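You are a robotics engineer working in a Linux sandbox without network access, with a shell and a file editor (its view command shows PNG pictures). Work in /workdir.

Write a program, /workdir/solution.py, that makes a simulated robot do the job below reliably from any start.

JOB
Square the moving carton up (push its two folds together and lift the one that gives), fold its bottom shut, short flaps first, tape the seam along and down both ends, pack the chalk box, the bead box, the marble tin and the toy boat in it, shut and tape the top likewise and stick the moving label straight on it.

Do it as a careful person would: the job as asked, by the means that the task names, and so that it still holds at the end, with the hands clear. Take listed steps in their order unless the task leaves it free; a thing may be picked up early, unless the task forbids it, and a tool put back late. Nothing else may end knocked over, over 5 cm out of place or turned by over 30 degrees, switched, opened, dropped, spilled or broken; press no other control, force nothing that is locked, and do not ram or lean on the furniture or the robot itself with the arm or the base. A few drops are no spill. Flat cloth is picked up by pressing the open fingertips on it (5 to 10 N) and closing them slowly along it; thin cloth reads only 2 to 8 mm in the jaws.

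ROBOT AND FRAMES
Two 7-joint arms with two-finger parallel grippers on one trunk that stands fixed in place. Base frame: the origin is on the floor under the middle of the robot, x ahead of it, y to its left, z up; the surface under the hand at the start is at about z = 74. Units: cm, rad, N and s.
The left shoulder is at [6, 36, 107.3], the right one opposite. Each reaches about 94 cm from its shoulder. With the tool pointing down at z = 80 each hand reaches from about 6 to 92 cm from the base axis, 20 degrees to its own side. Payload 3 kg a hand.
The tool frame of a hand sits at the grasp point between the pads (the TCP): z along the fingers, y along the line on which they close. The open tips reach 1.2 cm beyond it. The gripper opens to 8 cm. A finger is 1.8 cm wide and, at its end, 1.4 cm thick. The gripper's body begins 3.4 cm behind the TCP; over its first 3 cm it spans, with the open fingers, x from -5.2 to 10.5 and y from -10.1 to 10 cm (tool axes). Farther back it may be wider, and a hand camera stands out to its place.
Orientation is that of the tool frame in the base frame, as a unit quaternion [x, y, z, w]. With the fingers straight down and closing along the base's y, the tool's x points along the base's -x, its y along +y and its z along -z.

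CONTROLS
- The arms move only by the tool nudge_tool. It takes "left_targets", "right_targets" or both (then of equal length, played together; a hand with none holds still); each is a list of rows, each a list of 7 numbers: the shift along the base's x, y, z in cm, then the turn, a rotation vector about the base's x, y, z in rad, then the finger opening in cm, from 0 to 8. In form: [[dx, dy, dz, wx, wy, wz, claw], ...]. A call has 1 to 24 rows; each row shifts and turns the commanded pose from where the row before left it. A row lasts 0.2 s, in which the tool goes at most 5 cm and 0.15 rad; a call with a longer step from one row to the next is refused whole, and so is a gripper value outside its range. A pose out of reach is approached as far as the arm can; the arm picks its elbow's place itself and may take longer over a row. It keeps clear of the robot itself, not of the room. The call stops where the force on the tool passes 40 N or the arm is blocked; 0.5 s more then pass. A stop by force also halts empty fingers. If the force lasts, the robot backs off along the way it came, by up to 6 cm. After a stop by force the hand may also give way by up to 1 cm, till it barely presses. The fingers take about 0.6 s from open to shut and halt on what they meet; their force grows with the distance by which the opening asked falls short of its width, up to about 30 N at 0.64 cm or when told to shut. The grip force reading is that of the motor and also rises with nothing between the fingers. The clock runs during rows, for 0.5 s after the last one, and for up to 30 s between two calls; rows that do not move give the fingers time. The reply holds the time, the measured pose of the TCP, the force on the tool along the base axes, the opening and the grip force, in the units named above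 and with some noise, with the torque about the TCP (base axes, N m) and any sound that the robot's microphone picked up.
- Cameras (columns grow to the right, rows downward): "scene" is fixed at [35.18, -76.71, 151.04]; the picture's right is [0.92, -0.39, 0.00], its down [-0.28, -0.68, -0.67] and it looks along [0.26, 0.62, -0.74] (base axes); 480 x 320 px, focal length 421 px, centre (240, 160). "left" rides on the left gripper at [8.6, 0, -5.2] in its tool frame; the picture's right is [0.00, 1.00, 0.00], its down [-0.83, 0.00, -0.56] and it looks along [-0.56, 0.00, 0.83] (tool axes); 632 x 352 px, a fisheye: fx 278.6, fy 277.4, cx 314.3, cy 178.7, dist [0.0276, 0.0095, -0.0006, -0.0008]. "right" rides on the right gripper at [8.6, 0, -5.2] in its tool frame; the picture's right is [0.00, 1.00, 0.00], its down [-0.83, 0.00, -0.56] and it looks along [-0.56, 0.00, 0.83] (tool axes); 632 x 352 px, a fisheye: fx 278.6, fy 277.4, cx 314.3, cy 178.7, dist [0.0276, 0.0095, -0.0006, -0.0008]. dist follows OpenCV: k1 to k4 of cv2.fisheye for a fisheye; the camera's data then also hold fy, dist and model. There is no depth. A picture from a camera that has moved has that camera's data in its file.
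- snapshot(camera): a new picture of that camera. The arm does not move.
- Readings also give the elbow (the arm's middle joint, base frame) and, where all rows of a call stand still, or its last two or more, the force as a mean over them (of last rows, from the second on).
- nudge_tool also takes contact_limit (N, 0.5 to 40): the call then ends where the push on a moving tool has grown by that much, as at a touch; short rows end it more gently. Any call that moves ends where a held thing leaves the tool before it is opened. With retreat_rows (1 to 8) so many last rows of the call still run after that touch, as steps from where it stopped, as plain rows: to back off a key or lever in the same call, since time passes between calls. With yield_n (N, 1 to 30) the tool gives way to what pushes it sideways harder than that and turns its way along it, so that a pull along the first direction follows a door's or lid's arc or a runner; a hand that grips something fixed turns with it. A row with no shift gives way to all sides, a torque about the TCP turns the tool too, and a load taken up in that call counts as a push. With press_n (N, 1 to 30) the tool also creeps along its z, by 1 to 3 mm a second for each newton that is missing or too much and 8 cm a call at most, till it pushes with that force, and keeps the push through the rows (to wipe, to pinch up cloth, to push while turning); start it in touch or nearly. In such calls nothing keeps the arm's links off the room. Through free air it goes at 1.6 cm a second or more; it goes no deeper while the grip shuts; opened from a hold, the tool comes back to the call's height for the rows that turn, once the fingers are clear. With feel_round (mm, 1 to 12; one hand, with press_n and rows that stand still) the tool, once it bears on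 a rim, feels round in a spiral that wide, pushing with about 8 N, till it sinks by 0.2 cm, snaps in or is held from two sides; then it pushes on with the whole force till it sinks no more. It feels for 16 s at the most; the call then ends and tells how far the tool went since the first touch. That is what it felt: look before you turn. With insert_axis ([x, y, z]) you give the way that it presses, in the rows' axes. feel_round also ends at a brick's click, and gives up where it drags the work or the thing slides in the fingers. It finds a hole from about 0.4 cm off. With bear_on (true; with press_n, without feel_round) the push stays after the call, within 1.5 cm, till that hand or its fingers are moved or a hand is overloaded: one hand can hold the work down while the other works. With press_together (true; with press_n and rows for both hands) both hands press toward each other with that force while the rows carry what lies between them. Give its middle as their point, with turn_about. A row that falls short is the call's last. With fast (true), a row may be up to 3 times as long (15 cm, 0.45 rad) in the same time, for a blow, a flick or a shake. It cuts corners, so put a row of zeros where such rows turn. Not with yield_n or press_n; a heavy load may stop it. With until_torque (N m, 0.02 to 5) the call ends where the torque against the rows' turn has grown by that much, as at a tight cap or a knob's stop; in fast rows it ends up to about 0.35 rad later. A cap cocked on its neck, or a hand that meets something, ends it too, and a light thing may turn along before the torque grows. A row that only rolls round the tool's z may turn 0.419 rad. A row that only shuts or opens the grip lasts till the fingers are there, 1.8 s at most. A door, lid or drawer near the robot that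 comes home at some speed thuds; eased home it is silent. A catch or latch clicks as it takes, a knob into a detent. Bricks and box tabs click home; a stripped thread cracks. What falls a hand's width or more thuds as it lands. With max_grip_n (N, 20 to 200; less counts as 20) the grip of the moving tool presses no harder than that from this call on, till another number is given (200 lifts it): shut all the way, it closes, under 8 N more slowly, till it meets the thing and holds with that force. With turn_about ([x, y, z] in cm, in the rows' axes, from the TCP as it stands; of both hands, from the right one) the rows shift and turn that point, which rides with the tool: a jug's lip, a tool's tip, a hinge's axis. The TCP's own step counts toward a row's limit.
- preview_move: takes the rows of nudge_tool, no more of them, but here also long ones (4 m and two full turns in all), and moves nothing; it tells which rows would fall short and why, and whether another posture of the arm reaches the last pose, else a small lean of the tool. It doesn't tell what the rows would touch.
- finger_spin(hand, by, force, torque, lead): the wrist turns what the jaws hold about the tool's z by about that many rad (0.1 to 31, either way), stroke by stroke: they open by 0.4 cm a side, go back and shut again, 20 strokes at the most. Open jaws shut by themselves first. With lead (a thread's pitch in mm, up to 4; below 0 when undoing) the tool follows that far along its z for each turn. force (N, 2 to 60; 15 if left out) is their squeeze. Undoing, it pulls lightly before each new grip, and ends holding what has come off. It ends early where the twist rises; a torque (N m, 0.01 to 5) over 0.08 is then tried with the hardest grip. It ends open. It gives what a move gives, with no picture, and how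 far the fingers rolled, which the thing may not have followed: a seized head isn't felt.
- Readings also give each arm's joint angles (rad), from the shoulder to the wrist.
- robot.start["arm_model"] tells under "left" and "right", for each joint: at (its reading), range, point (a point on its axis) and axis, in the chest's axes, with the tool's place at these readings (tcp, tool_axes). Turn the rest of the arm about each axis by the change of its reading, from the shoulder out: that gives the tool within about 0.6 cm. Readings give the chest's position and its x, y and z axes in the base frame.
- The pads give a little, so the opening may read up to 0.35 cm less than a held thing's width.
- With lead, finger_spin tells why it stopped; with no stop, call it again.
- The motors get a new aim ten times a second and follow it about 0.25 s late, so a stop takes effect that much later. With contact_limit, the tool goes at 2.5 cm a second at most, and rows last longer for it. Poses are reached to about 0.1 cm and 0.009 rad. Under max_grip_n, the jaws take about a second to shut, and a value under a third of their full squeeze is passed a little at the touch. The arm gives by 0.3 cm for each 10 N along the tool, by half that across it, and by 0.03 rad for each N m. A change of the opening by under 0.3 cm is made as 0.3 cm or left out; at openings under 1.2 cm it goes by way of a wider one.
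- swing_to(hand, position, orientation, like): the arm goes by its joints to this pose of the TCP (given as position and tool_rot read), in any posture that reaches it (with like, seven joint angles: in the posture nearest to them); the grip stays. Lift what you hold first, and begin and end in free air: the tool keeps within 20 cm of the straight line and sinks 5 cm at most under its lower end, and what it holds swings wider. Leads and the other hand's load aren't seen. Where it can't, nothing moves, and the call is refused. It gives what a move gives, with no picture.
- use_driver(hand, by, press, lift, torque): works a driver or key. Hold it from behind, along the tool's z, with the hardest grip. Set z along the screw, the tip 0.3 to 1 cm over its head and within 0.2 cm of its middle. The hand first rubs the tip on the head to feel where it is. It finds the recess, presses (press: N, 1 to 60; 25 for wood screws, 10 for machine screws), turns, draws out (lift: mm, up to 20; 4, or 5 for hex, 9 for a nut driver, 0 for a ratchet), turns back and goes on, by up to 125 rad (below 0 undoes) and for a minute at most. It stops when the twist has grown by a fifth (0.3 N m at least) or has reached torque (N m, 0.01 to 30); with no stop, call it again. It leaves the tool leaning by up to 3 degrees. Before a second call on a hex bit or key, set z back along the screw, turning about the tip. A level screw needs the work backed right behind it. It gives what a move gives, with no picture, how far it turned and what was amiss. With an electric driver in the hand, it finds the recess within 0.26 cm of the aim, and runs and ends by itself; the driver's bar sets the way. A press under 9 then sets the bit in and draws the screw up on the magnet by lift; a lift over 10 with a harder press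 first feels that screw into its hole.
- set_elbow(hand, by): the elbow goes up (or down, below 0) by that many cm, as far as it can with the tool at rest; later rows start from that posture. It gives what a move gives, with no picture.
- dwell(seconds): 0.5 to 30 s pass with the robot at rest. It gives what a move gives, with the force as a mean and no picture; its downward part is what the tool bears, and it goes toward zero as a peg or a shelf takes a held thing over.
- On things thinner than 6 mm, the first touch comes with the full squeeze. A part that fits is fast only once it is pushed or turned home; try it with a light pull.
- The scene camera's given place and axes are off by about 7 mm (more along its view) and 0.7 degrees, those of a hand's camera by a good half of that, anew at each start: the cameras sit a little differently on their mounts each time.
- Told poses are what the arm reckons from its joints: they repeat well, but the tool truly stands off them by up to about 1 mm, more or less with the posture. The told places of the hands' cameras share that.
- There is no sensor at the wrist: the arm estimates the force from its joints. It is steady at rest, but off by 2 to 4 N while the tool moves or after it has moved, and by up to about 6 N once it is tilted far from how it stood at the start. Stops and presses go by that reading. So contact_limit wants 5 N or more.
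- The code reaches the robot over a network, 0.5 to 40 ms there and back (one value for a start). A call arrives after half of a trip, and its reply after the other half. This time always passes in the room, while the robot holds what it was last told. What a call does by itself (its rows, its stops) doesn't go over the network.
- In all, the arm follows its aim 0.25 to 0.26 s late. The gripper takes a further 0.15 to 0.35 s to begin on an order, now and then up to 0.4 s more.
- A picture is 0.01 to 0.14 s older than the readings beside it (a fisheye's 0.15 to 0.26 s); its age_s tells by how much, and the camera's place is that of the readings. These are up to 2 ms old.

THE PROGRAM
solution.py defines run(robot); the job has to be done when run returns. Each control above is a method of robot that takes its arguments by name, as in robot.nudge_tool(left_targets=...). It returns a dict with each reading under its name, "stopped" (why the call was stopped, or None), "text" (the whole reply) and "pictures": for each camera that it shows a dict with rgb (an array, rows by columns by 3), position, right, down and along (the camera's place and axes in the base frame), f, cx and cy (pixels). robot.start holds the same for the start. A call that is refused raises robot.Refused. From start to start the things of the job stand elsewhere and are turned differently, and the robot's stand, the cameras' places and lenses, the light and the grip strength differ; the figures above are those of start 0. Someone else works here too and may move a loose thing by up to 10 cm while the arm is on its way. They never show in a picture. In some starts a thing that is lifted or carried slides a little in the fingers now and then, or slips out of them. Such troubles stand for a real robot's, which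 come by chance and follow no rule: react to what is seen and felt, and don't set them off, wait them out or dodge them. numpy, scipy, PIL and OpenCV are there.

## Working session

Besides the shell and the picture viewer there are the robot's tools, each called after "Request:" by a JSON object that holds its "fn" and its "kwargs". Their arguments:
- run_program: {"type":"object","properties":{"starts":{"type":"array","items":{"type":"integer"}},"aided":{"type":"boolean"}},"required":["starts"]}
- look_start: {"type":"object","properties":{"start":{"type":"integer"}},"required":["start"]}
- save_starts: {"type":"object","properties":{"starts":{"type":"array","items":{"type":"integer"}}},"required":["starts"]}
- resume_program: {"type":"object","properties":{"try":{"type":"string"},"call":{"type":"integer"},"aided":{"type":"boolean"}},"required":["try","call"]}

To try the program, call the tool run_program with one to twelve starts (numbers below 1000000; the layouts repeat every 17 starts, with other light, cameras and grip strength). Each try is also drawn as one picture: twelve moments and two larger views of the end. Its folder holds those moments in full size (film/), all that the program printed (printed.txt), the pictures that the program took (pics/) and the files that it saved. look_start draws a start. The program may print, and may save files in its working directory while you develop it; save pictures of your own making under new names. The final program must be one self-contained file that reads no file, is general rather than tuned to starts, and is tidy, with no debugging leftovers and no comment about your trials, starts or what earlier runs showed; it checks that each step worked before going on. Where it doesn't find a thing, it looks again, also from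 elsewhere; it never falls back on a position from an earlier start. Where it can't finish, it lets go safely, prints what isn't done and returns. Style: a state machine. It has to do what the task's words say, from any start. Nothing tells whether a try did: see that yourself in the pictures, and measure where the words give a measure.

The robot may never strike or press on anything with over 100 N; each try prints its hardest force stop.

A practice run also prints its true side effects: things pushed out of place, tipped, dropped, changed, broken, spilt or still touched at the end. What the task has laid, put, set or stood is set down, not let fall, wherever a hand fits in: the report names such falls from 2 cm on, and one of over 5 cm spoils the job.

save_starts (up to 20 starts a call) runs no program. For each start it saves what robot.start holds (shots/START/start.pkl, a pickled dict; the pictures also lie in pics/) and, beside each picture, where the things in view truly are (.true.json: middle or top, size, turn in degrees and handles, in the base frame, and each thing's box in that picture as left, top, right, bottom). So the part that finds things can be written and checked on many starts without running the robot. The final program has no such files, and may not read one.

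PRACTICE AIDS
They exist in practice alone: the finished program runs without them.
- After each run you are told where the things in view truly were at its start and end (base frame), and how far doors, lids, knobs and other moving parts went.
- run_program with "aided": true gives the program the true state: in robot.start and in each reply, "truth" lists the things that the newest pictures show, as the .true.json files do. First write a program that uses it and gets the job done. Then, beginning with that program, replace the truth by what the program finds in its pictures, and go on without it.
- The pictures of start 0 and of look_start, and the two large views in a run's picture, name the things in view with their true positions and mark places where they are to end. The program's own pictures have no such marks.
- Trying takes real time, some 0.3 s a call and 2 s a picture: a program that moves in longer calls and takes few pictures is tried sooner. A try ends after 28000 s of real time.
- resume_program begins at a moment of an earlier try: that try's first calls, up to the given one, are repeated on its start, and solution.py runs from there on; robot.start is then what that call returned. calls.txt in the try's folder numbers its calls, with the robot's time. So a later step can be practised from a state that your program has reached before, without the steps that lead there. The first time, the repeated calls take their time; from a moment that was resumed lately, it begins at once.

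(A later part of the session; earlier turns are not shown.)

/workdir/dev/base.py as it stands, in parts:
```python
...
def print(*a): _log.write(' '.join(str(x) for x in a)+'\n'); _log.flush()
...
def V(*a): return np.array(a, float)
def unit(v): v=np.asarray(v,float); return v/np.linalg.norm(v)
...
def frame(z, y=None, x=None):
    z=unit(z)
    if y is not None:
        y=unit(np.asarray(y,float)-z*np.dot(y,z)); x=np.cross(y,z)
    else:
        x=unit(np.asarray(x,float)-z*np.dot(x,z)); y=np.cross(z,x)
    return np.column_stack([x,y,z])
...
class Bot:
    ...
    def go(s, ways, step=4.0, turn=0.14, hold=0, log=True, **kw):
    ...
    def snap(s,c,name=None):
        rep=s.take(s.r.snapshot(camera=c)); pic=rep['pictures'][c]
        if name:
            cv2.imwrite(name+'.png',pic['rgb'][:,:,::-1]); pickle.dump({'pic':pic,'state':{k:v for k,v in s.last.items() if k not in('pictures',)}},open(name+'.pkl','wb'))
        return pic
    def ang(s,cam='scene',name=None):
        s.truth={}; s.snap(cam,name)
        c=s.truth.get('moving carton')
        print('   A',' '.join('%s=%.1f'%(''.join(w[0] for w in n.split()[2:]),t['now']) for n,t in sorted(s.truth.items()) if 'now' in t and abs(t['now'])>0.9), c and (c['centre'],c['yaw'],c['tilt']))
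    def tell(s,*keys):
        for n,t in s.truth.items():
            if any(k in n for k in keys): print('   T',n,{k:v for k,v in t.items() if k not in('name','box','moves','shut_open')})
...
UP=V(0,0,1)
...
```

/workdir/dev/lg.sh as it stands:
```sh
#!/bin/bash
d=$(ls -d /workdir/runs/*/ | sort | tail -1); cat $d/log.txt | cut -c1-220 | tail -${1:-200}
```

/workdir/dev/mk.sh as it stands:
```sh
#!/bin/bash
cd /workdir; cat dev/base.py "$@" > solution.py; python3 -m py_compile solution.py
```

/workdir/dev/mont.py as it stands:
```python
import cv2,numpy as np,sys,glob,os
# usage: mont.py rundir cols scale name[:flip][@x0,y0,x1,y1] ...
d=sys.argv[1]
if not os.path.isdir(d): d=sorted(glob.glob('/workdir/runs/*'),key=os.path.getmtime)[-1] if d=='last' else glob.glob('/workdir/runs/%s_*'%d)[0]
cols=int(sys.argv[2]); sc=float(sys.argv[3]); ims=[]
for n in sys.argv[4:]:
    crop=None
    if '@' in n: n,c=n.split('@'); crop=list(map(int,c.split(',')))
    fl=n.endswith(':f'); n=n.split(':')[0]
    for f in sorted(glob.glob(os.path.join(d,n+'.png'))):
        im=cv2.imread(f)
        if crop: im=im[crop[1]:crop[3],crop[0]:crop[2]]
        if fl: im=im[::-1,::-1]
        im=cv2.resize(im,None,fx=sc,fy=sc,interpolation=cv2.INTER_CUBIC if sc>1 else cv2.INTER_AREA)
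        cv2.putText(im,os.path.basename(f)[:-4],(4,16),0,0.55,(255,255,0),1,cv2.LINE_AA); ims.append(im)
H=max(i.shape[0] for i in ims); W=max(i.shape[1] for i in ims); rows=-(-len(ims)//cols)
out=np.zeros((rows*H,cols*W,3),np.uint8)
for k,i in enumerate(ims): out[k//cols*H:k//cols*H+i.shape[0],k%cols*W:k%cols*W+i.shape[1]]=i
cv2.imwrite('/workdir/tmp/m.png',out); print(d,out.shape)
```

```bash
cd /workdir; ls runs/025_start5 runs/025_start5/film; cat runs/017_start5/solution.py 2>/dev/null | tail -60; tail -5 runs/025_start5/calls.txt; cat shots/5/pics/*.true.json | head -c 6000
```

```text
runs/025_start5:
a20.pkl
a20.png
a40.pkl
a40.png
a55.pkl
a55.png
calls.txt
film
film.png
log.txt
pics
printed.txt
solution.py

runs/025_start5/film:
00_141s.png
01_157s.png
02_187s.png
03_199s.png
04_220s.png
05_228s.png
06_262s.png
07_286s.png
08_288s.png
09_293s.png
10_299s.png
11_301s.png
        s.R0=Rot.from_matrix(np.array(m['tool_axes']).T).as_matrix()
    def fk(s,q):
        Rm=np.eye(3); t=np.zeros(3); P=np.zeros((7,3)); A=np.zeros((7,3))
        for i in range(7):
            P[i]=Rm@s.pt[i]+t; A[i]=Rm@s.ax[i]; Q=axis_turn(s.ax[i],q[i]-s.q0[i])
            t=Rm@(s.pt[i]-Q@s.pt[i])+t; Rm=Rm@Q
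        return Rm@s.tcp+t,Rm@s.R0,P,A
    def ik(s,p,Rm,q,it=60,centre=0.0):
        q=np.array(q,float)
        for k in range(it):
            x,X,P,A=s.fk(q); e=np.r_[(p-x)/30,Rot.from_matrix(Rm@X.T).as_rotvec()]; n=np.linalg.norm(e)
            if n<2e-3 and (centre==0 or k>it-8): return q
            J=np.vstack([np.cross(A,x-P).T/30,A.T]); Ji=J.T@np.linalg.inv(J@J.T+2e-3*np.eye(6))
            dq=Ji@(e*min(1,0.4/max(n,1e-9)))
            if centre and k<=it-8:
                g=np.maximum(0,0.6-(q-s.lo))-np.maximum(0,0.6-(s.hi-q)); dq+=centre*(g-Ji@(J@g))
            q=np.clip(q+dq,s.lo+0.02,s.hi-0.02)
        return None
    def margin(s,q): return float(np.min(np.minimum(q-s.lo,s.hi-q)))
    def follow(s,poses,q,centre=0.3):
        out=[]
        for p,Rm in poses:
            q=s.ik(p,Rm,q,20,centre)
            if q is None: return None
            out.append(q)
        return np.array(out)
def gun(roller,t,n,phi,flip=False,pitch=0):
    gz=np.cross(-n,-t); G=rot(gz,-phi)@np.column_stack([-n,-t,gz])
    return roller-G@V(19,-4.7,0), G@Ry(-pitch)@(Rz(180) if flip else np.eye(3))@DOWN
def run(robot):
    b=Bot(robot)
    c=b.truth['moving carton']; o=V(*c['centre'][:2],74); Y=Rz(c['yaw']); e1,e2,up=Y.T
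    W=lambda a,z,d=0: o+a*e1+z*up+d*e2
    RL=frame(-up,x=-e1); RR=rot(e2,5)@RL
    EL=V(-.9,0,1.2); ER=V(.9,0,1.2)
    HULL=np.array([[-.9,0,1.2],[-3.2,0,-3.4],[-5.2,0,-4],[-5.2,0,-7.5]])
    tl=lambda a,z,Rm=RL:(W(a,z)-Rm@EL,Rm,5); tr=lambda a,z,Rm=RR:(W(a,z)-Rm@ER,Rm,5)
    b.go({L:[tl(-12,16),tl(-12,2)],R:[tr(27,16),tr(27,2)]})
    b.go({L:[tl(-12,.15),tl(-11.1,.15)],R:[tr(27,.8),tr(26.1,.8)]},step=1,hold=2,log=False)
    def poses(th,s,dz,gap=0):
        t=np.radians(th); lam=np.interp(th,[35,70],[0,24]); Rl=rot(e2,-lam)@RL
        z=.15+1.8*np.sin(np.radians(lam))+(0.2 if lam else 0); a=-11-.35*np.sin(t)
        n=-np.sin(t)*e1+np.cos(t)*up
        P=W(a,z)+(HULL[1:]-EL)@Rl.T; d=((P-W(-11,.35))@n-.35).min()
        if d<0: a+=d/np.sin(t)
        cx=11+15*np.cos(t)+.35*np.sin(t)+(dz*np.tan(t-np.pi/2) if th>90 else 0)
        return tl(a+s-gap,z,Rl),tr(cx-s+gap,0.28+15*np.sin(t)-dz)
    def path(pts,step,name=None):
        ps=[poses(*p) for p in pts]
        b.go({L:[p[0] for p in ps],R:[p[1] for p in ps]},step=step,hold=2); b.ang('scene',name)
    path([(2,1.1,0),(5,1.1,0)],.12)
    path([(10,.8,0),(15,.55,0),(25,.35,0),(35,.2,0),(45,.1,0)],.5,'a45')
    path([(35,0,0),(25,0,0),(14,0,0,.3),(12,0,0,.8),(12,0,1.8,.8)],.7)
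    path([(14,0,1.8),(20,.2,1.8),(30,.2,1.8),(45,.2,1.8)],.7)
    path([(55,.1,1.8),(65,.1,1.8),(75,.1,1.8)],.7,'a75')
    path([(85,.1,1.8),(95,.1,1.8)],.7,'a95')
    path([(105,.1,1.8),(115,.1,1.8)],.7,'a115')
    b.snap(L,'l1'); b.snap(R,'r1')
    path([(105,0,1.8),(95,0,1.8),(85,0,1.8),(80,0,1.8,1)],.7,'a80')
    b.take(robot.dwell(seconds=5)); b.ang()
120 296.5 s snapshot
121 298.7 s nudge_tool
122 298.7 s snapshot
123 301.2 s nudge_tool
124 301.3 s snapshot
{"time_s": 0.0, "things": [{"name": "moving carton", "centre": [53.4, -5.2, 74.2], "size": [22.0, 10.1, 0.4], "yaw": -92.0, "tilt": 0, "foot_top_z": [74.0, 74.3], "box": [66, 81, 156, 149]}, {"name": "chalk box", "centre": [66.5, 39.9, 76.4], "size": [9.2, 5.4, 2.6], "yaw": 172.0, "tilt": 0, "foot_top_z": [75.1, 77.7], "box": [329, 156, 374, 214]}, {"name": "moving carton inside", "top": [48.9, -5.1, 81.8], "size": [20.8, 13.8], "yaw": -92.0}, {"name": "bead box", "centre": [44.7, 33.2, 76.8], "size": [7.8, 5.0, 3.4], "yaw": 172.0, "tilt": 0, "foot_top_z": [75.1, 78.5], "box": [283, 17, 333, 83]}, {"name": "marble tin", "centre": [54.9, 32.6, 76.8], "size": [5.4, 5.4, 3.5], "yaw": 85.0, "tilt": 0, "foot_top_z": [75.1, 78.6], "box": [283, 101, 324, 144]}, {"name": "toy boat", "centre": [51.0, 41.6, 77.0], "size": [10.2, 4.0, 3.9], "yaw": 171.0, "tilt": 0, "foot_top_z": [75.1, 79.0], "box": [346, 57, 390, 132]}, {"name": "moving label", "centre": [63.4, -58.9, 82.6], "size": [7.6, 11.4, 0.0], "yaw": -91.0, "tilt": 0, "foot_top_z": [82.5, 82.7]}, {"name": "moving carton back top flap", "centre": [61.8, -20.5, 75.1], "handles": [[64.8, -20.6, 75.1]], "moves": "turns", "axis": [0.03, 1.0, 0.0], "pivot": [58.0, -20.4, 75.1], "now": 0.0, "shut_open": [90.0, 0.0], "box": [25, 142, 100, 180]}, {"name": "moving carton back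 wall", "centre": [52.9, -20.2, 75.1], "moves": "turns", "axis": [-1.0, 0.03, 0.0], "pivot": [52.6, -31.2, 74.9], "now": 178.0, "shut_open": [90.0, 0.0], "box": [5, 88, 93, 154]}, {"name": "red tape gun", "centre": [56.6, -42.5, 78.0], "size": [30.7, 12.5, 5.8], "yaw": -1.0, "tilt": 0, "foot_top_z": [75.1, 80.9], "handles": [[47.2, -44.0, 78.0]], "box": [-16, 115, 25, 211]}, {"name": "moving carton back bottom flap", "centre": [44.0, -20.0, 75.1], "handles": [[41.0, -23.4, 75.1]], "moves": "turns", "axis": [-0.03, -1.0, 0.0], "pivot": [47.9, -20.1, 75.1], "now": 0.0, "shut_open": [90.0, 0.0], "box": [-7, 46, 79, 116]}, {"name": "moving carton front top flap", "centre": [62.2, -5.5, 74.2], "handles": [[65.2, -5.6, 74.2]], "moves": "turns", "axis": [-0.03, -1.0, 0.0], "pivot": [58.4, -5.4, 74.2], "now": 0.0, "shut_open": [90.0, 0.0], "box": [86, 142, 161, 179]}, {"name": "small yellow play board", "centre": [56.1, 31.1, 74.5], "size": [30.0, 35.0, 1.1], "yaw": 85.0, "tilt": 0, "foot_top_z": [74.0, 75.1], "box": [176, -1, 427, 217]}, {"name": "moving carton left top flap", "centre": [62.0, -2.0, 74.8], "handles": [[64.9, -2.1, 74.8]], "moves": "turns", "axis": [0.03, 1.0, -0.03], "pivot": [58.1, -1.9, 74.8], "now": 0.0, "shut_open": [90.0, 0.0], "box": [86, 140, 160, 179]}, {"name": "moving carton left wall", "centre": [53.5, -1.7, 74.8], "moves": "turns", "axis": [-1.0, 0.03, 0.0], "pivot": [53.2, -9.2, 74.9], "now": 2.0, "shut_open": [90.0, 0.0], "box": [67, 85, 154, 148]}, {"name": "small brown play board", "centre": [56.6, -51.0, 74.5], "size": [30.0, 35.0, 1.1], "yaw": -91.0, "tilt": 0, "foot_top_z": [74.0, 75.1], "box": [-16, 53, 59, 206]}]}{"time_s": 0.0, "things": [{"name": "moving carton", "centre": [53.4, -5.2, 74.2], "size": [22.0, 10.1, 0.4], "yaw": -92.0, "tilt":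 0, "foot_top_z": [74.0, 74.3]}, {"name": "chalk box", "centre": [66.5, 39.9, 76.4], "size": [9.2, 5.4, 2.6], "yaw": 172.0, "tilt": 0, "foot_top_z": [75.1, 77.7], "box": [623, 117, 645, 166]}, {"name": "moving carton inside", "top": [48.9, -5.1, 81.8], "size": [20.8, 13.8], "yaw": -92.0}, {"name": "bead box", "centre": [44.7, 33.2, 76.8], "size": [7.8, 5.0, 3.4], "yaw": 172.0, "tilt": 0, "foot_top_z": [75.1, 78.5]}, {"name": "marble tin", "centre": [54.9, 32.6, 76.8], "size": [5.4, 5.4, 3.5], "yaw": 85.0, "tilt": 0, "foot_top_z": [75.1, 78.6]}, {"name": "toy boat", "centre": [51.0, 41.6, 77.0], "size": [10.2, 4.0, 3.9], "yaw": 171.0, "tilt": 0, "foot_top_z": [75.1, 79.0]}, {"name": "moving label", "centre": [63.4, -58.9, 82.6], "size": [7.6, 11.4, 0.0], "yaw": -91.0, "tilt": 0, "foot_top_z": [82.5, 82.7], "box": [1, 66, 82, 169]}, {"name": "moving carton back top flap", "centre": [61.8, -20.5, 75.1], "handles": [[64.8, -20.6, 75.1]], "moves": "turns", "axis": [0.03, 1.0, 0.0], "pivot": [58.0, -20.4, 75.1], "now": 0.0, "shut_open": [90.0, 0.0], "box": [251, 33, 458, 110]}, {"name": "moving carton back wall", "centre": [52.9, -20.2, 75.1], "moves": "turns", "axis": [-1.0, 0.03, 0.0], "pivot": [52.6, -31.2, 74.9], "now": 178.0, "shut_open": [90.0, 0.0], "box": [237, -63, 487, 53]}, {"name": "red tape gun", "centre": [56.6, -42.5, 78.0], "size": [30.7, 12.5, 5.8], "yaw": -1.0, "tilt": 0, "foot_top_z": [75.1, 80.9], "handles": [[47.2, -44.0, 78.0]], "box": [35, -135, 249, 175]}, {"name": "moving carton back bottom flap", "centre": [44.0, -20.0, 75.1], "handles": [[41.0, -23.4, 75.1]], "moves": "turns", "axis": [-0.03, -1.0, 0.0], "pivot": [47.9, -20.1, 75.1], "now": 0.0, "shut_open": [90.0, 0.0], "box": [241, -129, 495, -34]}, {"name": "moving carton front top flap", "centre":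 [62.2, -5.5, 74.2], "handles": [[65.2, -5.6, 74.2]], "moves": "turns", "axis": [-0.03, -1.0, 0.0], "pivot": [58.4, -5.4, 74.2], "now": 0.0, "shut_open": [90.0, 0.0], "box": [433, 43, 528, 118]}, {"name": "small yellow play board", "centre": [56.1, 31.1, 74.5], "size": [30.0, 35.0, 1.1], "yaw": 85.0, "tilt": 0, "foot_top_z": [74.0, 75.1], "box": [509, -57, 645, 173]}, {"name": "moving carton left top flap", "centre": [62.0, -2.0, 74.8], "handles": [[64.9, -2.1, 74.8]], "moves": "turns", "axis": [0.03, 1.0, -0.03], "pivot": [58.1, -1.9, 74.8], "now": 0.0, "shut_open": [90.0, 0.0], "box": [437, 41, 552, 119]}, {"name": "moving carton left wall", "centre": [53.5, -1.7, 74.8], "moves": "turns", "axis": [-1.0, 0.03, 0.0], "pivot": [53.2, -9.2, 74.9], "now": 2.0, "shut_open": [90.0, 0.0], "box": [436, -45, 580, 75]}, {"name": "small brown play board", "centre": [56.6, -51.0, 74.5], "size": [30.0, 35.0, 1.1], "yaw": -91.0, "tilt": 0, "foot_top_z": [74.0, 75.1], "box": [-17, -136, 263, 172]}]}{"time_s": 0.0, "things": [{"name": "moving carton", "centre"
```

View /workdir/start0/pics/000_scene.png

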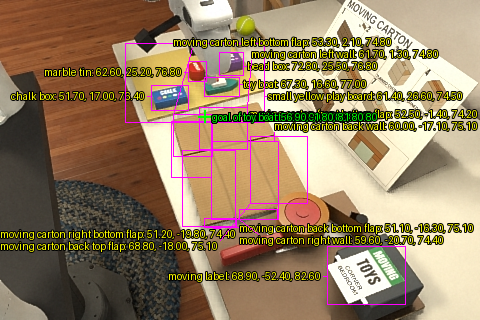

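```bash
cd /workdir; python3 dev/mont.py 025 2 1.5 film/11_301s a55; ls runs/00*; ls runs/01[0-6]*
```

```text
/workdir/runs/025_start5 (600, 1920, 3)
runs/002_start1:
pics

runs/003_start0:
calls.txt
film
film.png
gun_top.pkl
gun_top.png
gun_top2.pkl
gun_top2.png
label.pkl
label.png
leaf.pkl
leaf.png
pics
printed.txt
solution.py

runs/004_start0:
c1.pkl
c1.png
c2.pkl
c2.png
calls.txt
film
film.png
g1.pkl
g1.png
g2.pkl
g2.png
g3.pkl
g3.png
g4.pkl
g4.png
g5.pkl
g5.png
l1.pkl
l1.png
pics
printed.txt
solution.py

runs/005_start0:
calls.txt
film
film.png
h1.pkl
h1.png
h2.pkl
h2.png
h3.pkl
h3.png
h4.pkl
h4.png
h5.pkl
h5.png
pics
printed.txt
solution.py

runs/006_start5:
a10.pkl
a10.png
a20.pkl
a20.png
a30.pkl
a30.png
a4.pkl
a4.png
a40.pkl
a40.png
calls.txt
film
film.png
l0.pkl
l0.png
l1.pkl
l1.png
pics
printed.txt
r0.pkl
r0.png
r1.pkl
r1.png
rel.pkl
rel.png
solution.py

runs/007_start5:
a10.pkl
a10.png
a20.pkl
a20.png
a30.pkl
a30.png
a4.pkl
a4.png
a40.pkl
a40.png
calls.txt
film
film.png
l1.pkl
l1.png
log.txt
pics
printed.txt
r1.pkl
r1.png
rel.pkl
rel.png
solution.py

runs/008_start5:
a0.pkl
a0.png
a1.pkl
a1.png
a2.pkl
a2.png
a3.pkl
a3.png
a4.pkl
a4.png
b0.pkl
b0.png
b1.pkl
b1.png
b2.pkl
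b2.png
b3.pkl
b3.png
b4.pkl
b4.png
c0.pkl
c0.png
c1.pkl
c1.png
c2.pkl
c2.png
c3.pkl
c3.png
c4.pkl
c4.png
calls.txt
film
film.png
log.txt
pics
printed.txt
solution.py

runs/009_start5:
calls.txt
d0.pkl
d0.png
d1.pkl
d1.png
d2.pkl
d2.png
film
film.png
log.txt
pics
printed.txt
solution.py
runs/010_start5:
a10.pkl
a10.png
a15.pkl
a15.png
a2.pkl
a2.png
a25.pkl
a25.png
a35.pkl
a35.png
a45.pkl
a45.png
a5.pkl
a5.png
calls.txt
film
film.png
l1.pkl
l1.png
log.txt
pics
printed.txt
r1.pkl
r1.png
rel.pkl
rel.png
rel2.pkl
rel2.png
solution.py

runs/011_start5:
calls.txt
film
film.png
log.txt
pics
printed.txt
solution.py

runs/012_start5:
a10.pkl
a10.png
a15.pkl
a15.png
a2.pkl
a2.png
a20.pkl
a20.png
a25.pkl
a25.png
a30.pkl
a30.png
a35.pkl
a35.png
a40.pkl
a40.png
a45.pkl
a45.png
a5.pkl
a5.png
calls.txt
film
film.png
l1.pkl
l1.png
log.txt
pics
printed.txt
r1.pkl
r1.png
solution.py

runs/013_start5:
calls.txt
film
film.png
g0.pkl
g0.png
g1.pkl
g1.png
g2.pkl
g2.png
g3.pkl
g3.png
g4.pkl
g4.png
g5.pkl
g5.png
log.txt
pics
printed.txt
solution.py

runs/014_start5:
a0.pkl
a0.png
a761.pkl
a761.png
a764.pkl
a764.png
a767.pkl
a767.png
a770.pkl
a770.png
a775.pkl
a775.png
b54.pkl
b54.png
b57.pkl
b57.png
b60.pkl
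b60.png
c.pkl
c.png
calls.txt
film
film.png
log.txt
pics
printed.txt
s.pkl
s.png
solution.py

runs/015_start5:
a.pkl
a.png
b.pkl
b.png
c.pkl
c.png
calls.txt
d.pkl
d.png
e.pkl
e.png
f.pkl
f.png
film
film.png
log.txt
pics
printed.txt
s.pkl
s.png
solution.py

runs/016_start5:
a115.pkl
a115.png
a45.pkl
a45.png
a75.pkl
a75.png
a80.pkl
a80.png
a95.pkl
a95.png
calls.txt
film
film.png
l1.pkl
l1.png
log.txt
pics
printed.txt
r1.pkl
r1.png
solution.py
```

View /workdir/tmp/m.png

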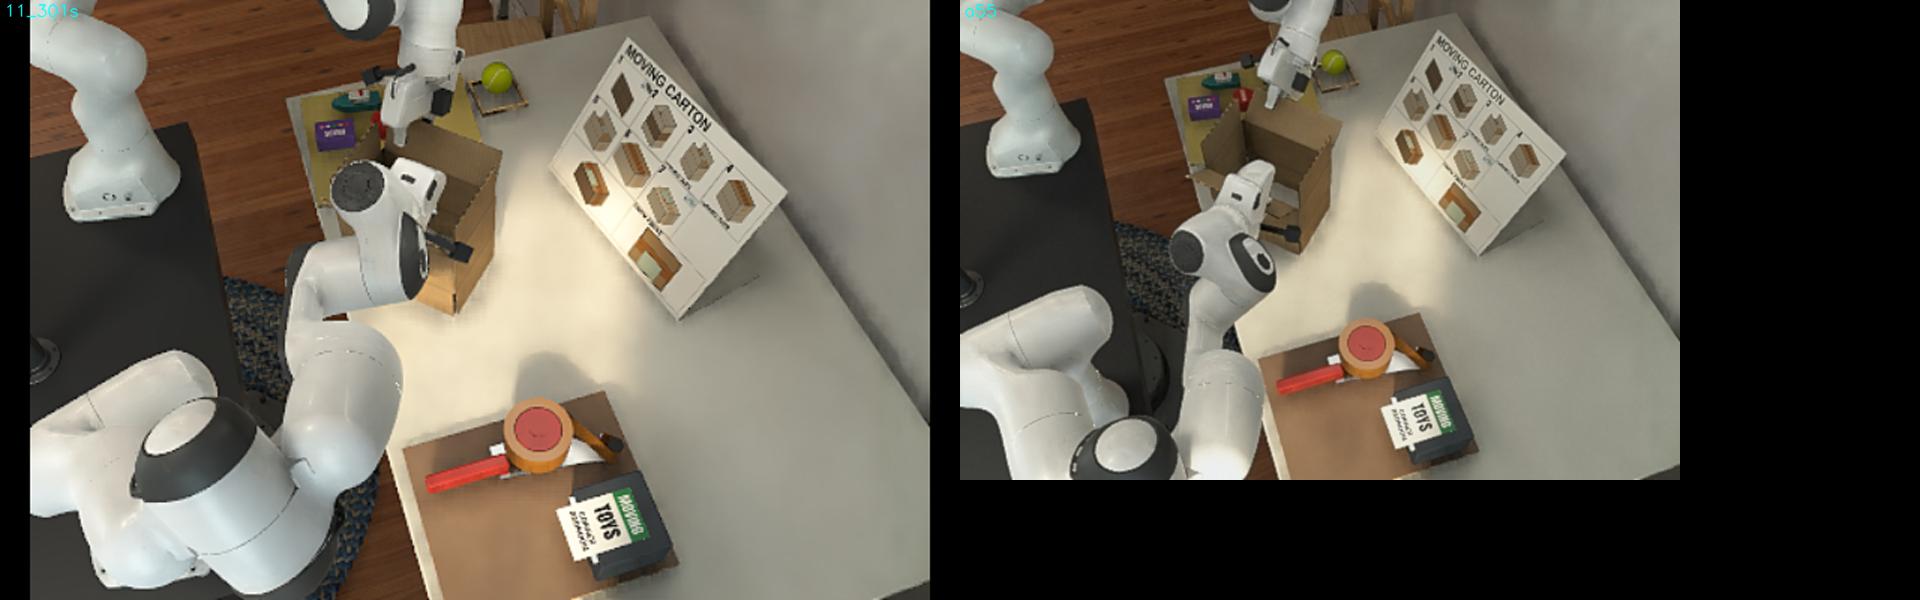

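```bash
cd /workdir; cat >> dev/base.py <<'EOF'
def fold_pose(P,n,th,r,lean=0,side=None):
    """Shut fingers against the outside of a flap (crease middle P, outward n) folded th degrees inward."""
    t,l=np.radians(th),np.radians(lean); d=-n*np.sin(t)+UP*np.cos(t); m=n*np.cos(t)+UP*np.sin(t)
    Rm=frame(-UP*np.cos(l)-n*np.sin(l),x=n*np.cos(l)-UP*np.sin(l))
    if th+lean<0: c=V(-.9,0,1.2-(7.4-r)); C=P+7.4*d+.35*m
    else: c=V(-.9 if th+lean<90 else .9,0,1.2); C=P+r*d+.35*m
    return C-Rm@c,Rm
def box_frame(b):
    t=b.truth; c=t['moving carton']
    print('   C',c['centre'],c['yaw'],c['tilt'])
EOF
cat > dev/e1.py <<'EOF'
def run(robot):
    b=Bot(robot)
    A=unit([-1,1,0]); B=unit([1,1,0]); O=V(53,-.8,91.6)
    b.go({h:[(b.cp[h]-6*b.cR[h][:,2],)] for h in (L,R)}); b.ang()
    N={L:A,R:-A}; P={h:O+11*N[h] for h in N}
    fp=lambda h,th,r,dz=0,out=0:(fold_pose(P[h],N[h],th,r)[0]+dz*UP+out*N[h],fold_pose(P[h],N[h],th,r)[1],0)
    b.go({h:[fp(h,0,6,8,2),fp(h,0,6,0,2)] for h in N}); b.ang('scene','s0'); b.snap(L,'l0'); b.snap(R,'r0'); b.tell('bottom flap')
    def arc(a0,a1,name=None):
        ths=np.linspace(a0,a1,int(abs(a1-a0)/8)+2)
        b.go({h:[fp(h,t,np.interp(t,[0,60,100,130],[6,5,4,3.2])) for t in ths] for h in N},step=1.2,hold=2); b.ang('scene',name)
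    def rel():
        b.go({h:[(b.cp[h]+8*UP,)] for h in N},step=1.5,hold=2); b.ang()
    arc(0,45,'s45'); arc(45,90,'s90'); arc(90,30); 
    arc(30,110,'s110'); arc(110,50)
    arc(50,130,'s130'); arc(130,70); rel(); b.snap(L,'l1'); b.snap(R,'r1')
EOF
dev/mk.sh dev/e1.py
```

```text
(no output)
```

Request:
{"fn": "resume_program", "kwargs": {"try": "025_start5", "call": 124, "aided": true}}

```text
start 5: the program ran to its end; ended at 328 s after 24 calls; force stops 0; side effects: none; picture: runs/026_start5/film.png
truly, at the start (base frame, cm): moving carton middle [53.4, -5.2, 74.2], turned -92.0 degrees; chalk box middle [66.5, 39.9, 76.4], turned 172.0 degrees; moving carton inside top [48.9, -5.1, 81.8], turned -92.0 degrees; bead box middle [44.7, 33.2, 76.8], turned 172.0 degrees; marble tin middle [54.9, 32.6, 76.8], turned 85.0 degrees; toy boat middle [51.0, 41.6, 77.0], turned 171.0 degrees; moving label middle [63.4, -58.9, 82.6], turned -91.0 degrees; moving carton back top flap middle [61.8, -20.5, 75.1], turned to 0.0 degrees (shut 90.0, open 0.0); moving carton back wall middle [52.9, -20.2, 75.1], turned to 178.0 degrees (shut 90.0, open 0.0); red tape gun middle [56.6, -42.5, 78.0], turned -1.0 degrees; moving carton back bottom flap middle [44.0, -20.0, 75.1], turned to 0.0 degrees (shut 90.0, open 0.0); moving carton front top flap middle [62.2, -5.5, 74.2], turned to 0.0 degrees (shut 90.0, open 0.0); small yellow play board middle [56.1, 31.1, 74.5], turned 85.0 degrees; moving carton left top flap middle [62.0, -2.0, 74.8], turned to 0.0 degrees (shut 90.0, open 0.0); moving carton left wall middle [53.5, -1.7, 74.8], turned to 2.0 degrees (shut 90.0, open 0.0); small brown play board middle [56.6, -51.0, 74.5], turned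 -91.0 degrees
truly, at the end (base frame, cm): moving carton middle [47.4, -6.2, 86.6], turned -45.0 degrees; chalk box middle [66.5, 39.9, 76.4], turned 172.0 degrees; moving carton inside top [52.8, -0.8, 91.1], turned -45.0 degrees; bead box middle [44.7, 33.2, 76.8], turned 172.0 degrees; marble tin middle [54.9, 32.6, 76.8], turned 85.0 degrees; toy boat middle [51.0, 41.6, 77.0], turned 171.0 degrees; moving label middle [63.4, -58.9, 82.6], turned -91.0 degrees; moving carton right bottom flap middle [58.6, -6.4, 93.2], turned to 59.8 degrees (shut 90.0, open 0.0); moving carton left bottom flap middle [47.3, 4.6, 93.2], turned to 60.5 degrees (shut 90.0, open 0.0); moving carton back bottom flap middle [59.6, 5.7, 95.2], turned to -25.7 degrees (shut 90.0, open 0.0); moving carton front bottom flap middle [46.3, -7.4, 95.2], turned to -25.4 degrees (shut 90.0, open 0.0); moving carton right wall middle [60.9, -8.7, 86.6], turned to 88.6 degrees (shut 90.0, open 0.0); moving carton left wall middle [45.0, 7.0, 86.6], turned to 88.6 degrees (shut 90.0, open 0.0); moving carton back wall middle [58.5, 4.5, 86.6], turned to 91.4 degrees (shut 90.0, open 0.0); moving carton right top flap middle [60.9, -8.7, 78.2], turned to -0.0 degrees (shut 90.0, open 0.0); moving carton left top flap middle [45.0, 7.0, 78.2], turned to -0.0 degrees (shut 90.0, open 0.0)
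truly, parts that move: moving carton back top flap turns from 90 (shut) to 0 (open) degrees: 0 at the start, 0 to 0.8 on the way, 0.6 at the end; moving carton back wall turns from 90 (shut) to 0 (open) degrees: 178 at the start, 46.5 to 178 on the way, 91.4 at the end; moving carton back bottom flap turns from 90 (shut) to 0 (open) degrees: 0 at the start, -54.5 to 1.1 on the way, -25.7 at the end; moving carton front top flap turns from 90 (shut) to 0 (open) degrees: 0 at the start, -0.1 to 0 on the way, -0 at the end; moving carton left top flap turns from 90 (shut) to 0 (open) degrees: 0 at the start, 0 to 0 on the way, -0 at the end; moving carton left wall turns from 90 (shut) to 0 (open) degrees: 2 at the start, 2 to 133.5 on the way, 88.6 at the end; moving carton front bottom flap turns from 90 (shut) to 0 (open) degrees: 0 at the start, -54.2 to 0 on the way, -25.4 at the end; moving carton right bottom flap turns from 90 (shut) to 0 (open) degrees: -0 at the start, -0 to 113.2 on the way, 59.8 at the end
```

```bash
cd /workdir; dev/lg.sh; python3 dev/mont.py last 3 1 s0 s90 s130 l0 l1 r1
```

```text
#1 L[58.1 12.2 102.2] e[0.1 0.0 -0.0] F[1.9 3.9 -0.2] o8.0 R[48.4 -14.1 102.1] e[0.0 -0.0 0.0] F[1.9 1.4 1.3] o8.0
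   A bbf=-25.1 bw=89.6 fbf=-25.4 lw=90.4 rw=90.4 ([47.5, -6.2, 86.6], -46.0, 90)
#3 L[42.9 9.3 98.8] e[-0.0 -0.0 0.0] F[0.6 1.2 3.0] o0.0 R[63.0 -10.8 98.8] e[-0.1 0.1 0.0] F[1.1 2.6 0.7] o0.0
   A bbf=-25.1 bw=89.6 fbf=-25.4 lw=90.4 rw=90.4 ([47.5, -6.2, 86.6], -46.0, 90)
   T moving carton right bottom flap {'centre': [60.8, -8.8, 95.1], 'handles': [[59.1, -10.5, 98.1]], 'axis': [-0.71, -0.7, 0.0], 'pivot': [60.8, -8.8, 91.3], 'now': -0.0}
   T moving carton left bottom flap {'centre': [45.2, 7.2, 95.1], 'handles': [[46.9, 8.9, 98.1]], 'axis': [0.71, 0.7, 0.0], 'pivot': [45.2, 7.2, 91.3], 'now': -0.0}
   T moving carton back bottom flap {'centre': [59.6, 5.8, 95.2], 'handles': [[63.0, 4.1, 97.9]], 'axis': [0.7, -0.72, 0.0], 'pivot': [58.4, 4.6, 91.7], 'now': -25.1}
   T moving carton front bottom flap {'centre': [46.4, -7.3, 95.2], 'handles': [[43.0, -5.7, 97.9]], 'axis': [-0.7, 0.72, 0.0], 'pivot': [47.5, -6.2, 91.7], 'now': -25.4}
#7 L[47.1 5.1 96.9] e[0.1 -0.1 0.1] F[-1.9 3.0 4.2] o0.0 R[58.9 -6.8 97.0] e[-0.0 0.0 0.2] F[1.9 -0.8 4.7] o0.0
   A bbf=-25.1 bw=89.8 fbf=-25.4 lbf=42.7 lw=90.2 rbf=41.9 rw=90.2 ([47.5, -6.2, 86.6], -45.0, 90)
#9 L[48.8 3.3 93.2] e[-0.0 -0.0 0.1] F[-0.6 4.7 3.9] o0.0 R[57.1 -4.9 93.2] e[-0.1 0.0 0.1] F[2.1 1.1 4.1] o0.0
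   A bbf=-25.2 bw=89.5 fbf=-25.3 lbf=85.7 lw=90.5 rbf=85.7 rw=90.5 ([47.5, -6.3, 86.6], -46.0, 90)
#11 L[46.4 5.8 97.7] e[0.1 -0.1 -0.0] F[0.7 1.6 -0.5] o0.0 R[59.6 -7.5 97.7] e[-0.1 0.0 -0.0] F[0.6 2.2 0.7] o0.0
   A bbf=-25.2 bw=89.9 fbf=-25.3 lbf=43.6 lw=90.1 rbf=43.6 rw=90.1 ([47.4, -6.3, 86.6], -45.0, 90)
#13 L[48.5 3.6 92.0] e[0.1 -0.1 0.2] F[3.9 0.6 5.9] o0.0 R[57.4 -5.2 92.0] e[-0.2 0.2 0.2] F[-4.3 1.7 6.8] o0.0
   A bbf=-30.0 bw=90.2 fbf=-28.5 lbf=99.6 lw=89.8 rbf=100.0 rw=89.8 ([47.4, -6.2, 86.6], -45.0, 90)
#15 L[47.2 4.9 96.4] e[0.0 -0.1 0.0] F[-0.8 0.9 1.0] o0.0 R[58.7 -6.6 96.4] e[-0.1 -0.0 -0.0] F[1.1 2.4 0.3] o0.0
   A bbf=-25.7 bw=90.6 fbf=-25.4 lbf=51.3 lw=89.4 rbf=51.7 rw=89.4 ([47.4, -6.3, 86.6], -45.0, 90)
#17 L[48.0 4.3 91.2] e[0.2 -0.2 0.2] F[5.5 -2.5 6.1] o0.0 R[57.9 -5.6 91.3] e[-0.3 0.4 0.3] F[-6.1 6.0 6.8] o0.0
   A bbf=-34.9 bw=90.8 fbf=-33.0 lbf=115.2 lw=89.1 rbf=113.2 rw=89.1 ([47.4, -6.2, 86.6], -45.0, 90)
#19 L[47.6 4.5 94.7] e[-0.0 -0.0 -0.0] F[1.2 3.5 -0.5] o0.0 R[58.3 -6.1 94.8] e[-0.1 0.0 0.0] F[0.2 1.7 0.8] o0.0
   A bbf=-25.7 bw=91.4 fbf=-25.4 lbf=66.6 lw=88.6 rbf=66.9 rw=88.6 ([47.4, -6.2, 86.6], -45.0, 90)
#21 L[47.7 4.5 102.8] e[0.0 -0.1 0.0] F[0.4 1.7 -0.1] o0.0 R[58.2 -6.1 102.7] e[-0.1 0.0 -0.0] F[-0.1 2.6 0.8] o0.0
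   A bbf=-25.7 bw=91.4 fbf=-25.4 lbf=60.5 lw=88.6 rbf=59.8 rw=88.6 ([47.4, -6.2, 86.6], -45.0, 90)
/workdir/runs/026_start5 (704, 1896, 3)
```

View /workdir/tmp/m.png

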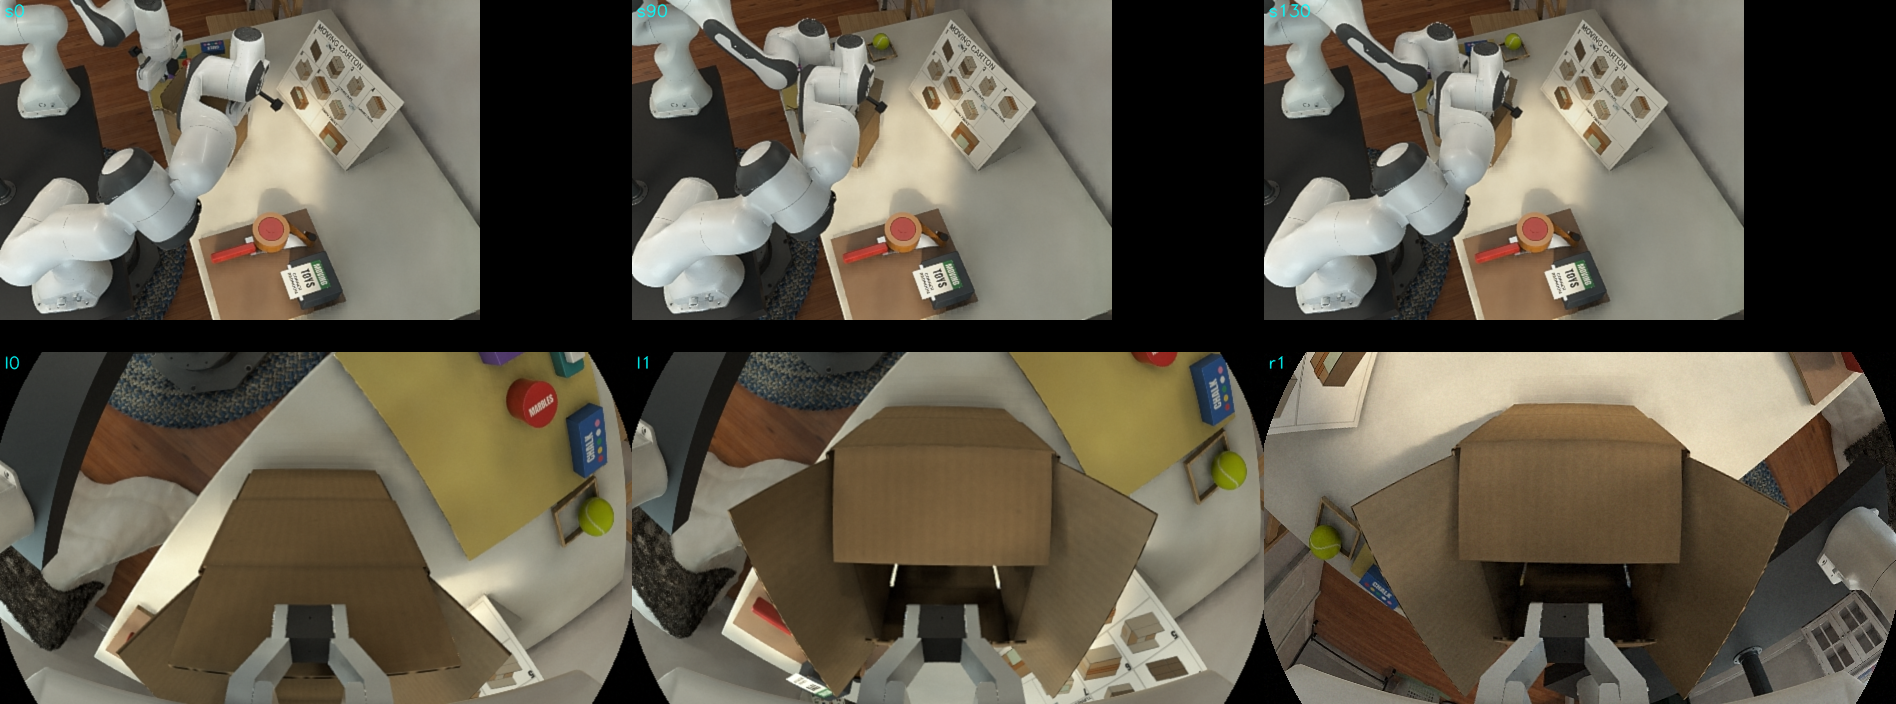

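```bash
cd /workdir; cat > dev/e1.py <<'EOF'
def run(robot):
    b=Bot(robot); b.claw={L:0,R:0}; b.showq=True
    A=unit([-1,1,0]); B=unit([1,1,0]); O=V(52.9,-.8,91.7)
    N={L:B,R:-B}; P={h:O+7.5*N[h] for h in N}
    def fp(h,th,r,dz=0,out=0):
        p,Rm=fold_pose(P[h],N[h],th,r,np.interp(th,[0,60],[0,25])); return p+dz*UP+out*N[h],Rm,0
    b.go({h:[(b.cp[h]+6*UP+8*s*A,)] for h,s in ((L,1),(R,-1))})
    b.go({h:[fp(h,-25,5.5,10,5),fp(h,-25,5.5,0,2)] for h in N}); b.ang('scene','s0')
    def arc(a0,a1,name=None):
        ths=np.linspace(a0,a1,int(abs(a1-a0)/8)+2)
        b.go({h:[fp(h,t,np.interp(t,[0,60,100],[5.5,4.5,4])) for t in ths] for h in N},step=.8,hold=2); b.ang('scene',name)
    b.showq=False
    arc(-25,0); arc(0,10); arc(10,20,'s20'); b.snap(L,'l1'); arc(20,35); arc(35,60); arc(60,90,'s90'); b.snap(R,'r1')
EOF
dev/mk.sh dev/e1.py; tail -1 runs/026_start5/calls.txt
```

```text
148 328.0 s snapshot
```

Request:
{"fn": "resume_program", "kwargs": {"try": "026_start5", "call": 148, "aided": true}}

```text
start 5: the program ran to its end; ended at 343 s after 17 calls; force stops 3, the hardest at 55 N; side effects: carton back bottom is still touched; carton front bottom is still touched; picture: runs/027_start5/film.png
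truly, at the start (base frame, cm): moving carton middle [53.4, -5.2, 74.2], turned -92.0 degrees; chalk box middle [66.5, 39.9, 76.4], turned 172.0 degrees; moving carton inside top [48.9, -5.1, 81.8], turned -92.0 degrees; bead box middle [44.7, 33.2, 76.8], turned 172.0 degrees; marble tin middle [54.9, 32.6, 76.8], turned 85.0 degrees; toy boat middle [51.0, 41.6, 77.0], turned 171.0 degrees; moving label middle [63.4, -58.9, 82.6], turned -91.0 degrees; moving carton back top flap middle [61.8, -20.5, 75.1], turned to 0.0 degrees (shut 90.0, open 0.0); moving carton back wall middle [52.9, -20.2, 75.1], turned to 178.0 degrees (shut 90.0, open 0.0); red tape gun middle [56.6, -42.5, 78.0], turned -1.0 degrees; moving carton back bottom flap middle [44.0, -20.0, 75.1], turned to 0.0 degrees (shut 90.0, open 0.0); moving carton front top flap middle [62.2, -5.5, 74.2], turned to 0.0 degrees (shut 90.0, open 0.0); small yellow play board middle [56.1, 31.1, 74.5], turned 85.0 degrees; moving carton left top flap middle [62.0, -2.0, 74.8], turned to 0.0 degrees (shut 90.0, open 0.0); moving carton left wall middle [53.5, -1.7, 74.8], turned to 2.0 degrees (shut 90.0, open 0.0); small brown play board middle [56.6, -51.0, 74.5], turned -91.0 degrees
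truly, at the end (base frame, cm): moving carton middle [48.7, -5.6, 86.7], turned -44.0 degrees; bead box middle [44.7, 33.2, 76.8], turned 172.0 degrees; marble tin middle [54.9, 32.6, 76.8], turned 85.0 degrees; toy boat middle [51.0, 41.6, 77.0], turned 171.0 degrees; moving label middle [63.4, -58.9, 82.6], turned -91.0 degrees; moving carton front bottom flap middle [48.9, -5.4, 95.5], turned to 5.1 degrees (shut 90.0, open 0.0); moving carton back bottom flap middle [59.2, 5.1, 95.6], turned to 5.2 degrees (shut 90.0, open 0.0); moving carton back wall middle [59.4, 5.4, 86.7], turned to 90.1 degrees (shut 90.0, open 0.0); moving carton left bottom flap middle [48.4, 5.4, 93.3], turned to 60.4 degrees (shut 90.0, open 0.0); moving carton right bottom flap middle [59.7, -5.6, 93.3], turned to 59.7 degrees (shut 90.0, open 0.0); moving carton right wall middle [62.0, -7.9, 86.7], turned to 89.9 degrees (shut 90.0, open 0.0); moving carton front top flap middle [48.6, -5.6, 77.8], turned to -1.2 degrees (shut 90.0, open 0.0); moving carton back top flap middle [59.4, 5.4, 77.8], turned to 1.4 degrees (shut 90.0, open 0.0); moving carton left top flap middle [46.1, 7.8, 78.2], turned to -0.0 degrees (shut 90.0, open 0.0); moving carton right top flap middle [62.0, -7.9, 78.2], turned to -0.0 degrees (shut 90.0, open 0.0); small yellow play board middle [56.1, 31.1, 74.5], turned 85.0 degrees
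truly, parts that move: moving carton back top flap turns from 90 (shut) to 0 (open) degrees: 0 at the start, 0 to 3.2 on the way, 1.4 at the end; moving carton back wall turns from 90 (shut) to 0 (open) degrees: 178 at the start, 89.5 to 178 on the way, 90.1 at the end; moving carton back bottom flap turns from 90 (shut) to 0 (open) degrees: 0 at the start, -34.9 to 5.4 on the way, 5.2 at the end; moving carton front top flap turns from 90 (shut) to 0 (open) degrees: 0 at the start, -2.3 to 0.5 on the way, -1.2 at the end; moving carton left top flap turns from 90 (shut) to 0 (open) degrees: 0 at the start, 0 to 0 on the way, -0 at the end; moving carton left wall turns from 90 (shut) to 0 (open) degrees: 2 at the start, 2 to 90.5 on the way, 89.9 at the end; moving carton front bottom flap turns from 90 (shut) to 0 (open) degrees: -25.4 at the start, -33 to 5.4 on the way, 5.1 at the end; moving carton right bottom flap turns from 90 (shut) to 0 (open) degrees: -0 at the start, -0 to 113.2 on the way, 59.7 at the end
```

```bash
cd /workdir; dev/lg.sh; python3 dev/mont.py last 3 1 s0 s20 s90 l1 r1
```

```text
#1 L[42.0 10.1 108.7] e[-0.0 0.0 -0.0] F[2.8 1.4 2.8] o0.0 q[2.6 0.7 -2.1 2.3 0.6 1.2 -0.6] R[63.9 -11.8 108.8] e[0.1 0.0 0.1] F[0.8 1.7 0.7] o0.0 q[2.4 -0.9 -1.6 1.7 -0.9 1.5 -1.5]
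#2 L[62.6 8.9 97.5] e[-0.0 -0.1 -0.0] F[2.8 1.3 1.5] o0.0 q[2.6 -0.6 -2.0 1.8 -0.7 1.1 -1.5] R[43.1 -10.7 97.6] e[-0.0 -0.1 0.0] F[1.8 3.0 1.6] o0.0 q[1.9 -0.5 -1.3 2.5 -0.6 0.9 0.2]
   A bbf=-25.7 bw=91.4 fbf=-25.4 lbf=60.5 lw=88.6 rbf=59.8 rw=88.6 ([47.4, -6.2, 86.6], -45.0, 90)
#4 L[59.1 5.4 98.4] e[0.0 -0.0 -0.0] F[3.9 1.9 0.0] o0.0 R[46.7 -7.0 98.4] e[0.0 -0.0 0.0] F[-0.6 0.2 2.5] o0.0
   A bw=90.9 lbf=60.4 lw=89.1 rbf=59.7 rw=89.1 ([47.5, -6.2, 86.7], -45.0, 90)
#6 L[58.9 5.2 98.2] e[0.4 0.4 0.1] F[11.9 10.2 2.5] o0.0 R[47.1 -6.6 98.2] e[-0.2 -0.2 0.0] F[-9.9 -5.8 5.8] o0.0
   A bbf=5.3 bw=90.1 fbf=5.3 lbf=60.5 lw=89.9 rbf=59.7 rw=89.9 ([47.6, -6.1, 86.6], -45.0, 90)
#8 L[59.1 5.5 98.2] e[1.2 1.3 0.4] F[27.4 22.6 7.9] o0.0 R[47.3 -6.4 97.9] e[-0.5 -0.6 0.1] F[-26.8 -22.9 13.8] o0.0
   A bbf=5.4 btf=3.2 bw=90.1 fbf=5.4 ftf=-2.3 lbf=60.5 lw=89.9 rbf=59.9 rw=89.9 ([47.8, -5.9, 86.6], -45.0, 90)
#11 L[58.9 5.3 98.1] e[0.0 0.0 0.0] F[8.7 7.3 1.4] o0.0 R[47.1 -6.7 97.8] e[0.0 0.0 0.0] F[-5.5 -4.0 -0.2] o0.7
    stopped in row 3 (right hand): the force on the tool passed its limit at 54 N (the readings are from after the stop); the commanded pose is now the measured one
   A bbf=5.2 bw=90.1 fbf=5.2 ftf=-1.5 lbf=60.6 lw=89.9 rbf=59.9 rw=89.9 ([47.9, -6.2, 86.7], -44.0, 90)
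#13 L[59.6 6.0 98.0] e[0.0 0.0 0.0] F[2.5 2.5 4.3] o0.0 R[47.7 -6.2 97.5] e[0.0 0.0 0.0] F[-1.9 -0.8 1.9] o0.0
    stopped in row 4 (right hand): the force on the tool passed its limit at 52 N (the readings are from after the stop); the commanded pose is now the measured one
   A bbf=5.1 btf=1.3 bw=90.1 fbf=5.2 lbf=60.4 lw=89.9 rbf=59.7 rw=89.9 ([48.5, -5.7, 86.7], -44.0, 90)
#15 L[60.0 6.2 97.7] e[0.0 0.0 0.0] F[6.0 3.5 0.5] o0.0 R[47.9 -6.0 97.0] e[0.0 0.0 0.0] F[-1.2 -1.2 0.9] o0.0
    stopped in row 4 (right hand): the force on the tool passed its limit at 55 N (the readings are from after the stop); the commanded pose is now the measured one
   A bbf=5.2 btf=1.4 bw=90.1 fbf=5.1 ftf=-1.3 lbf=60.4 lw=89.9 rbf=59.7 rw=89.9 ([48.7, -5.5, 86.7], -44.0, 90)
/workdir/runs/027_start5 (704, 1896, 3)
```

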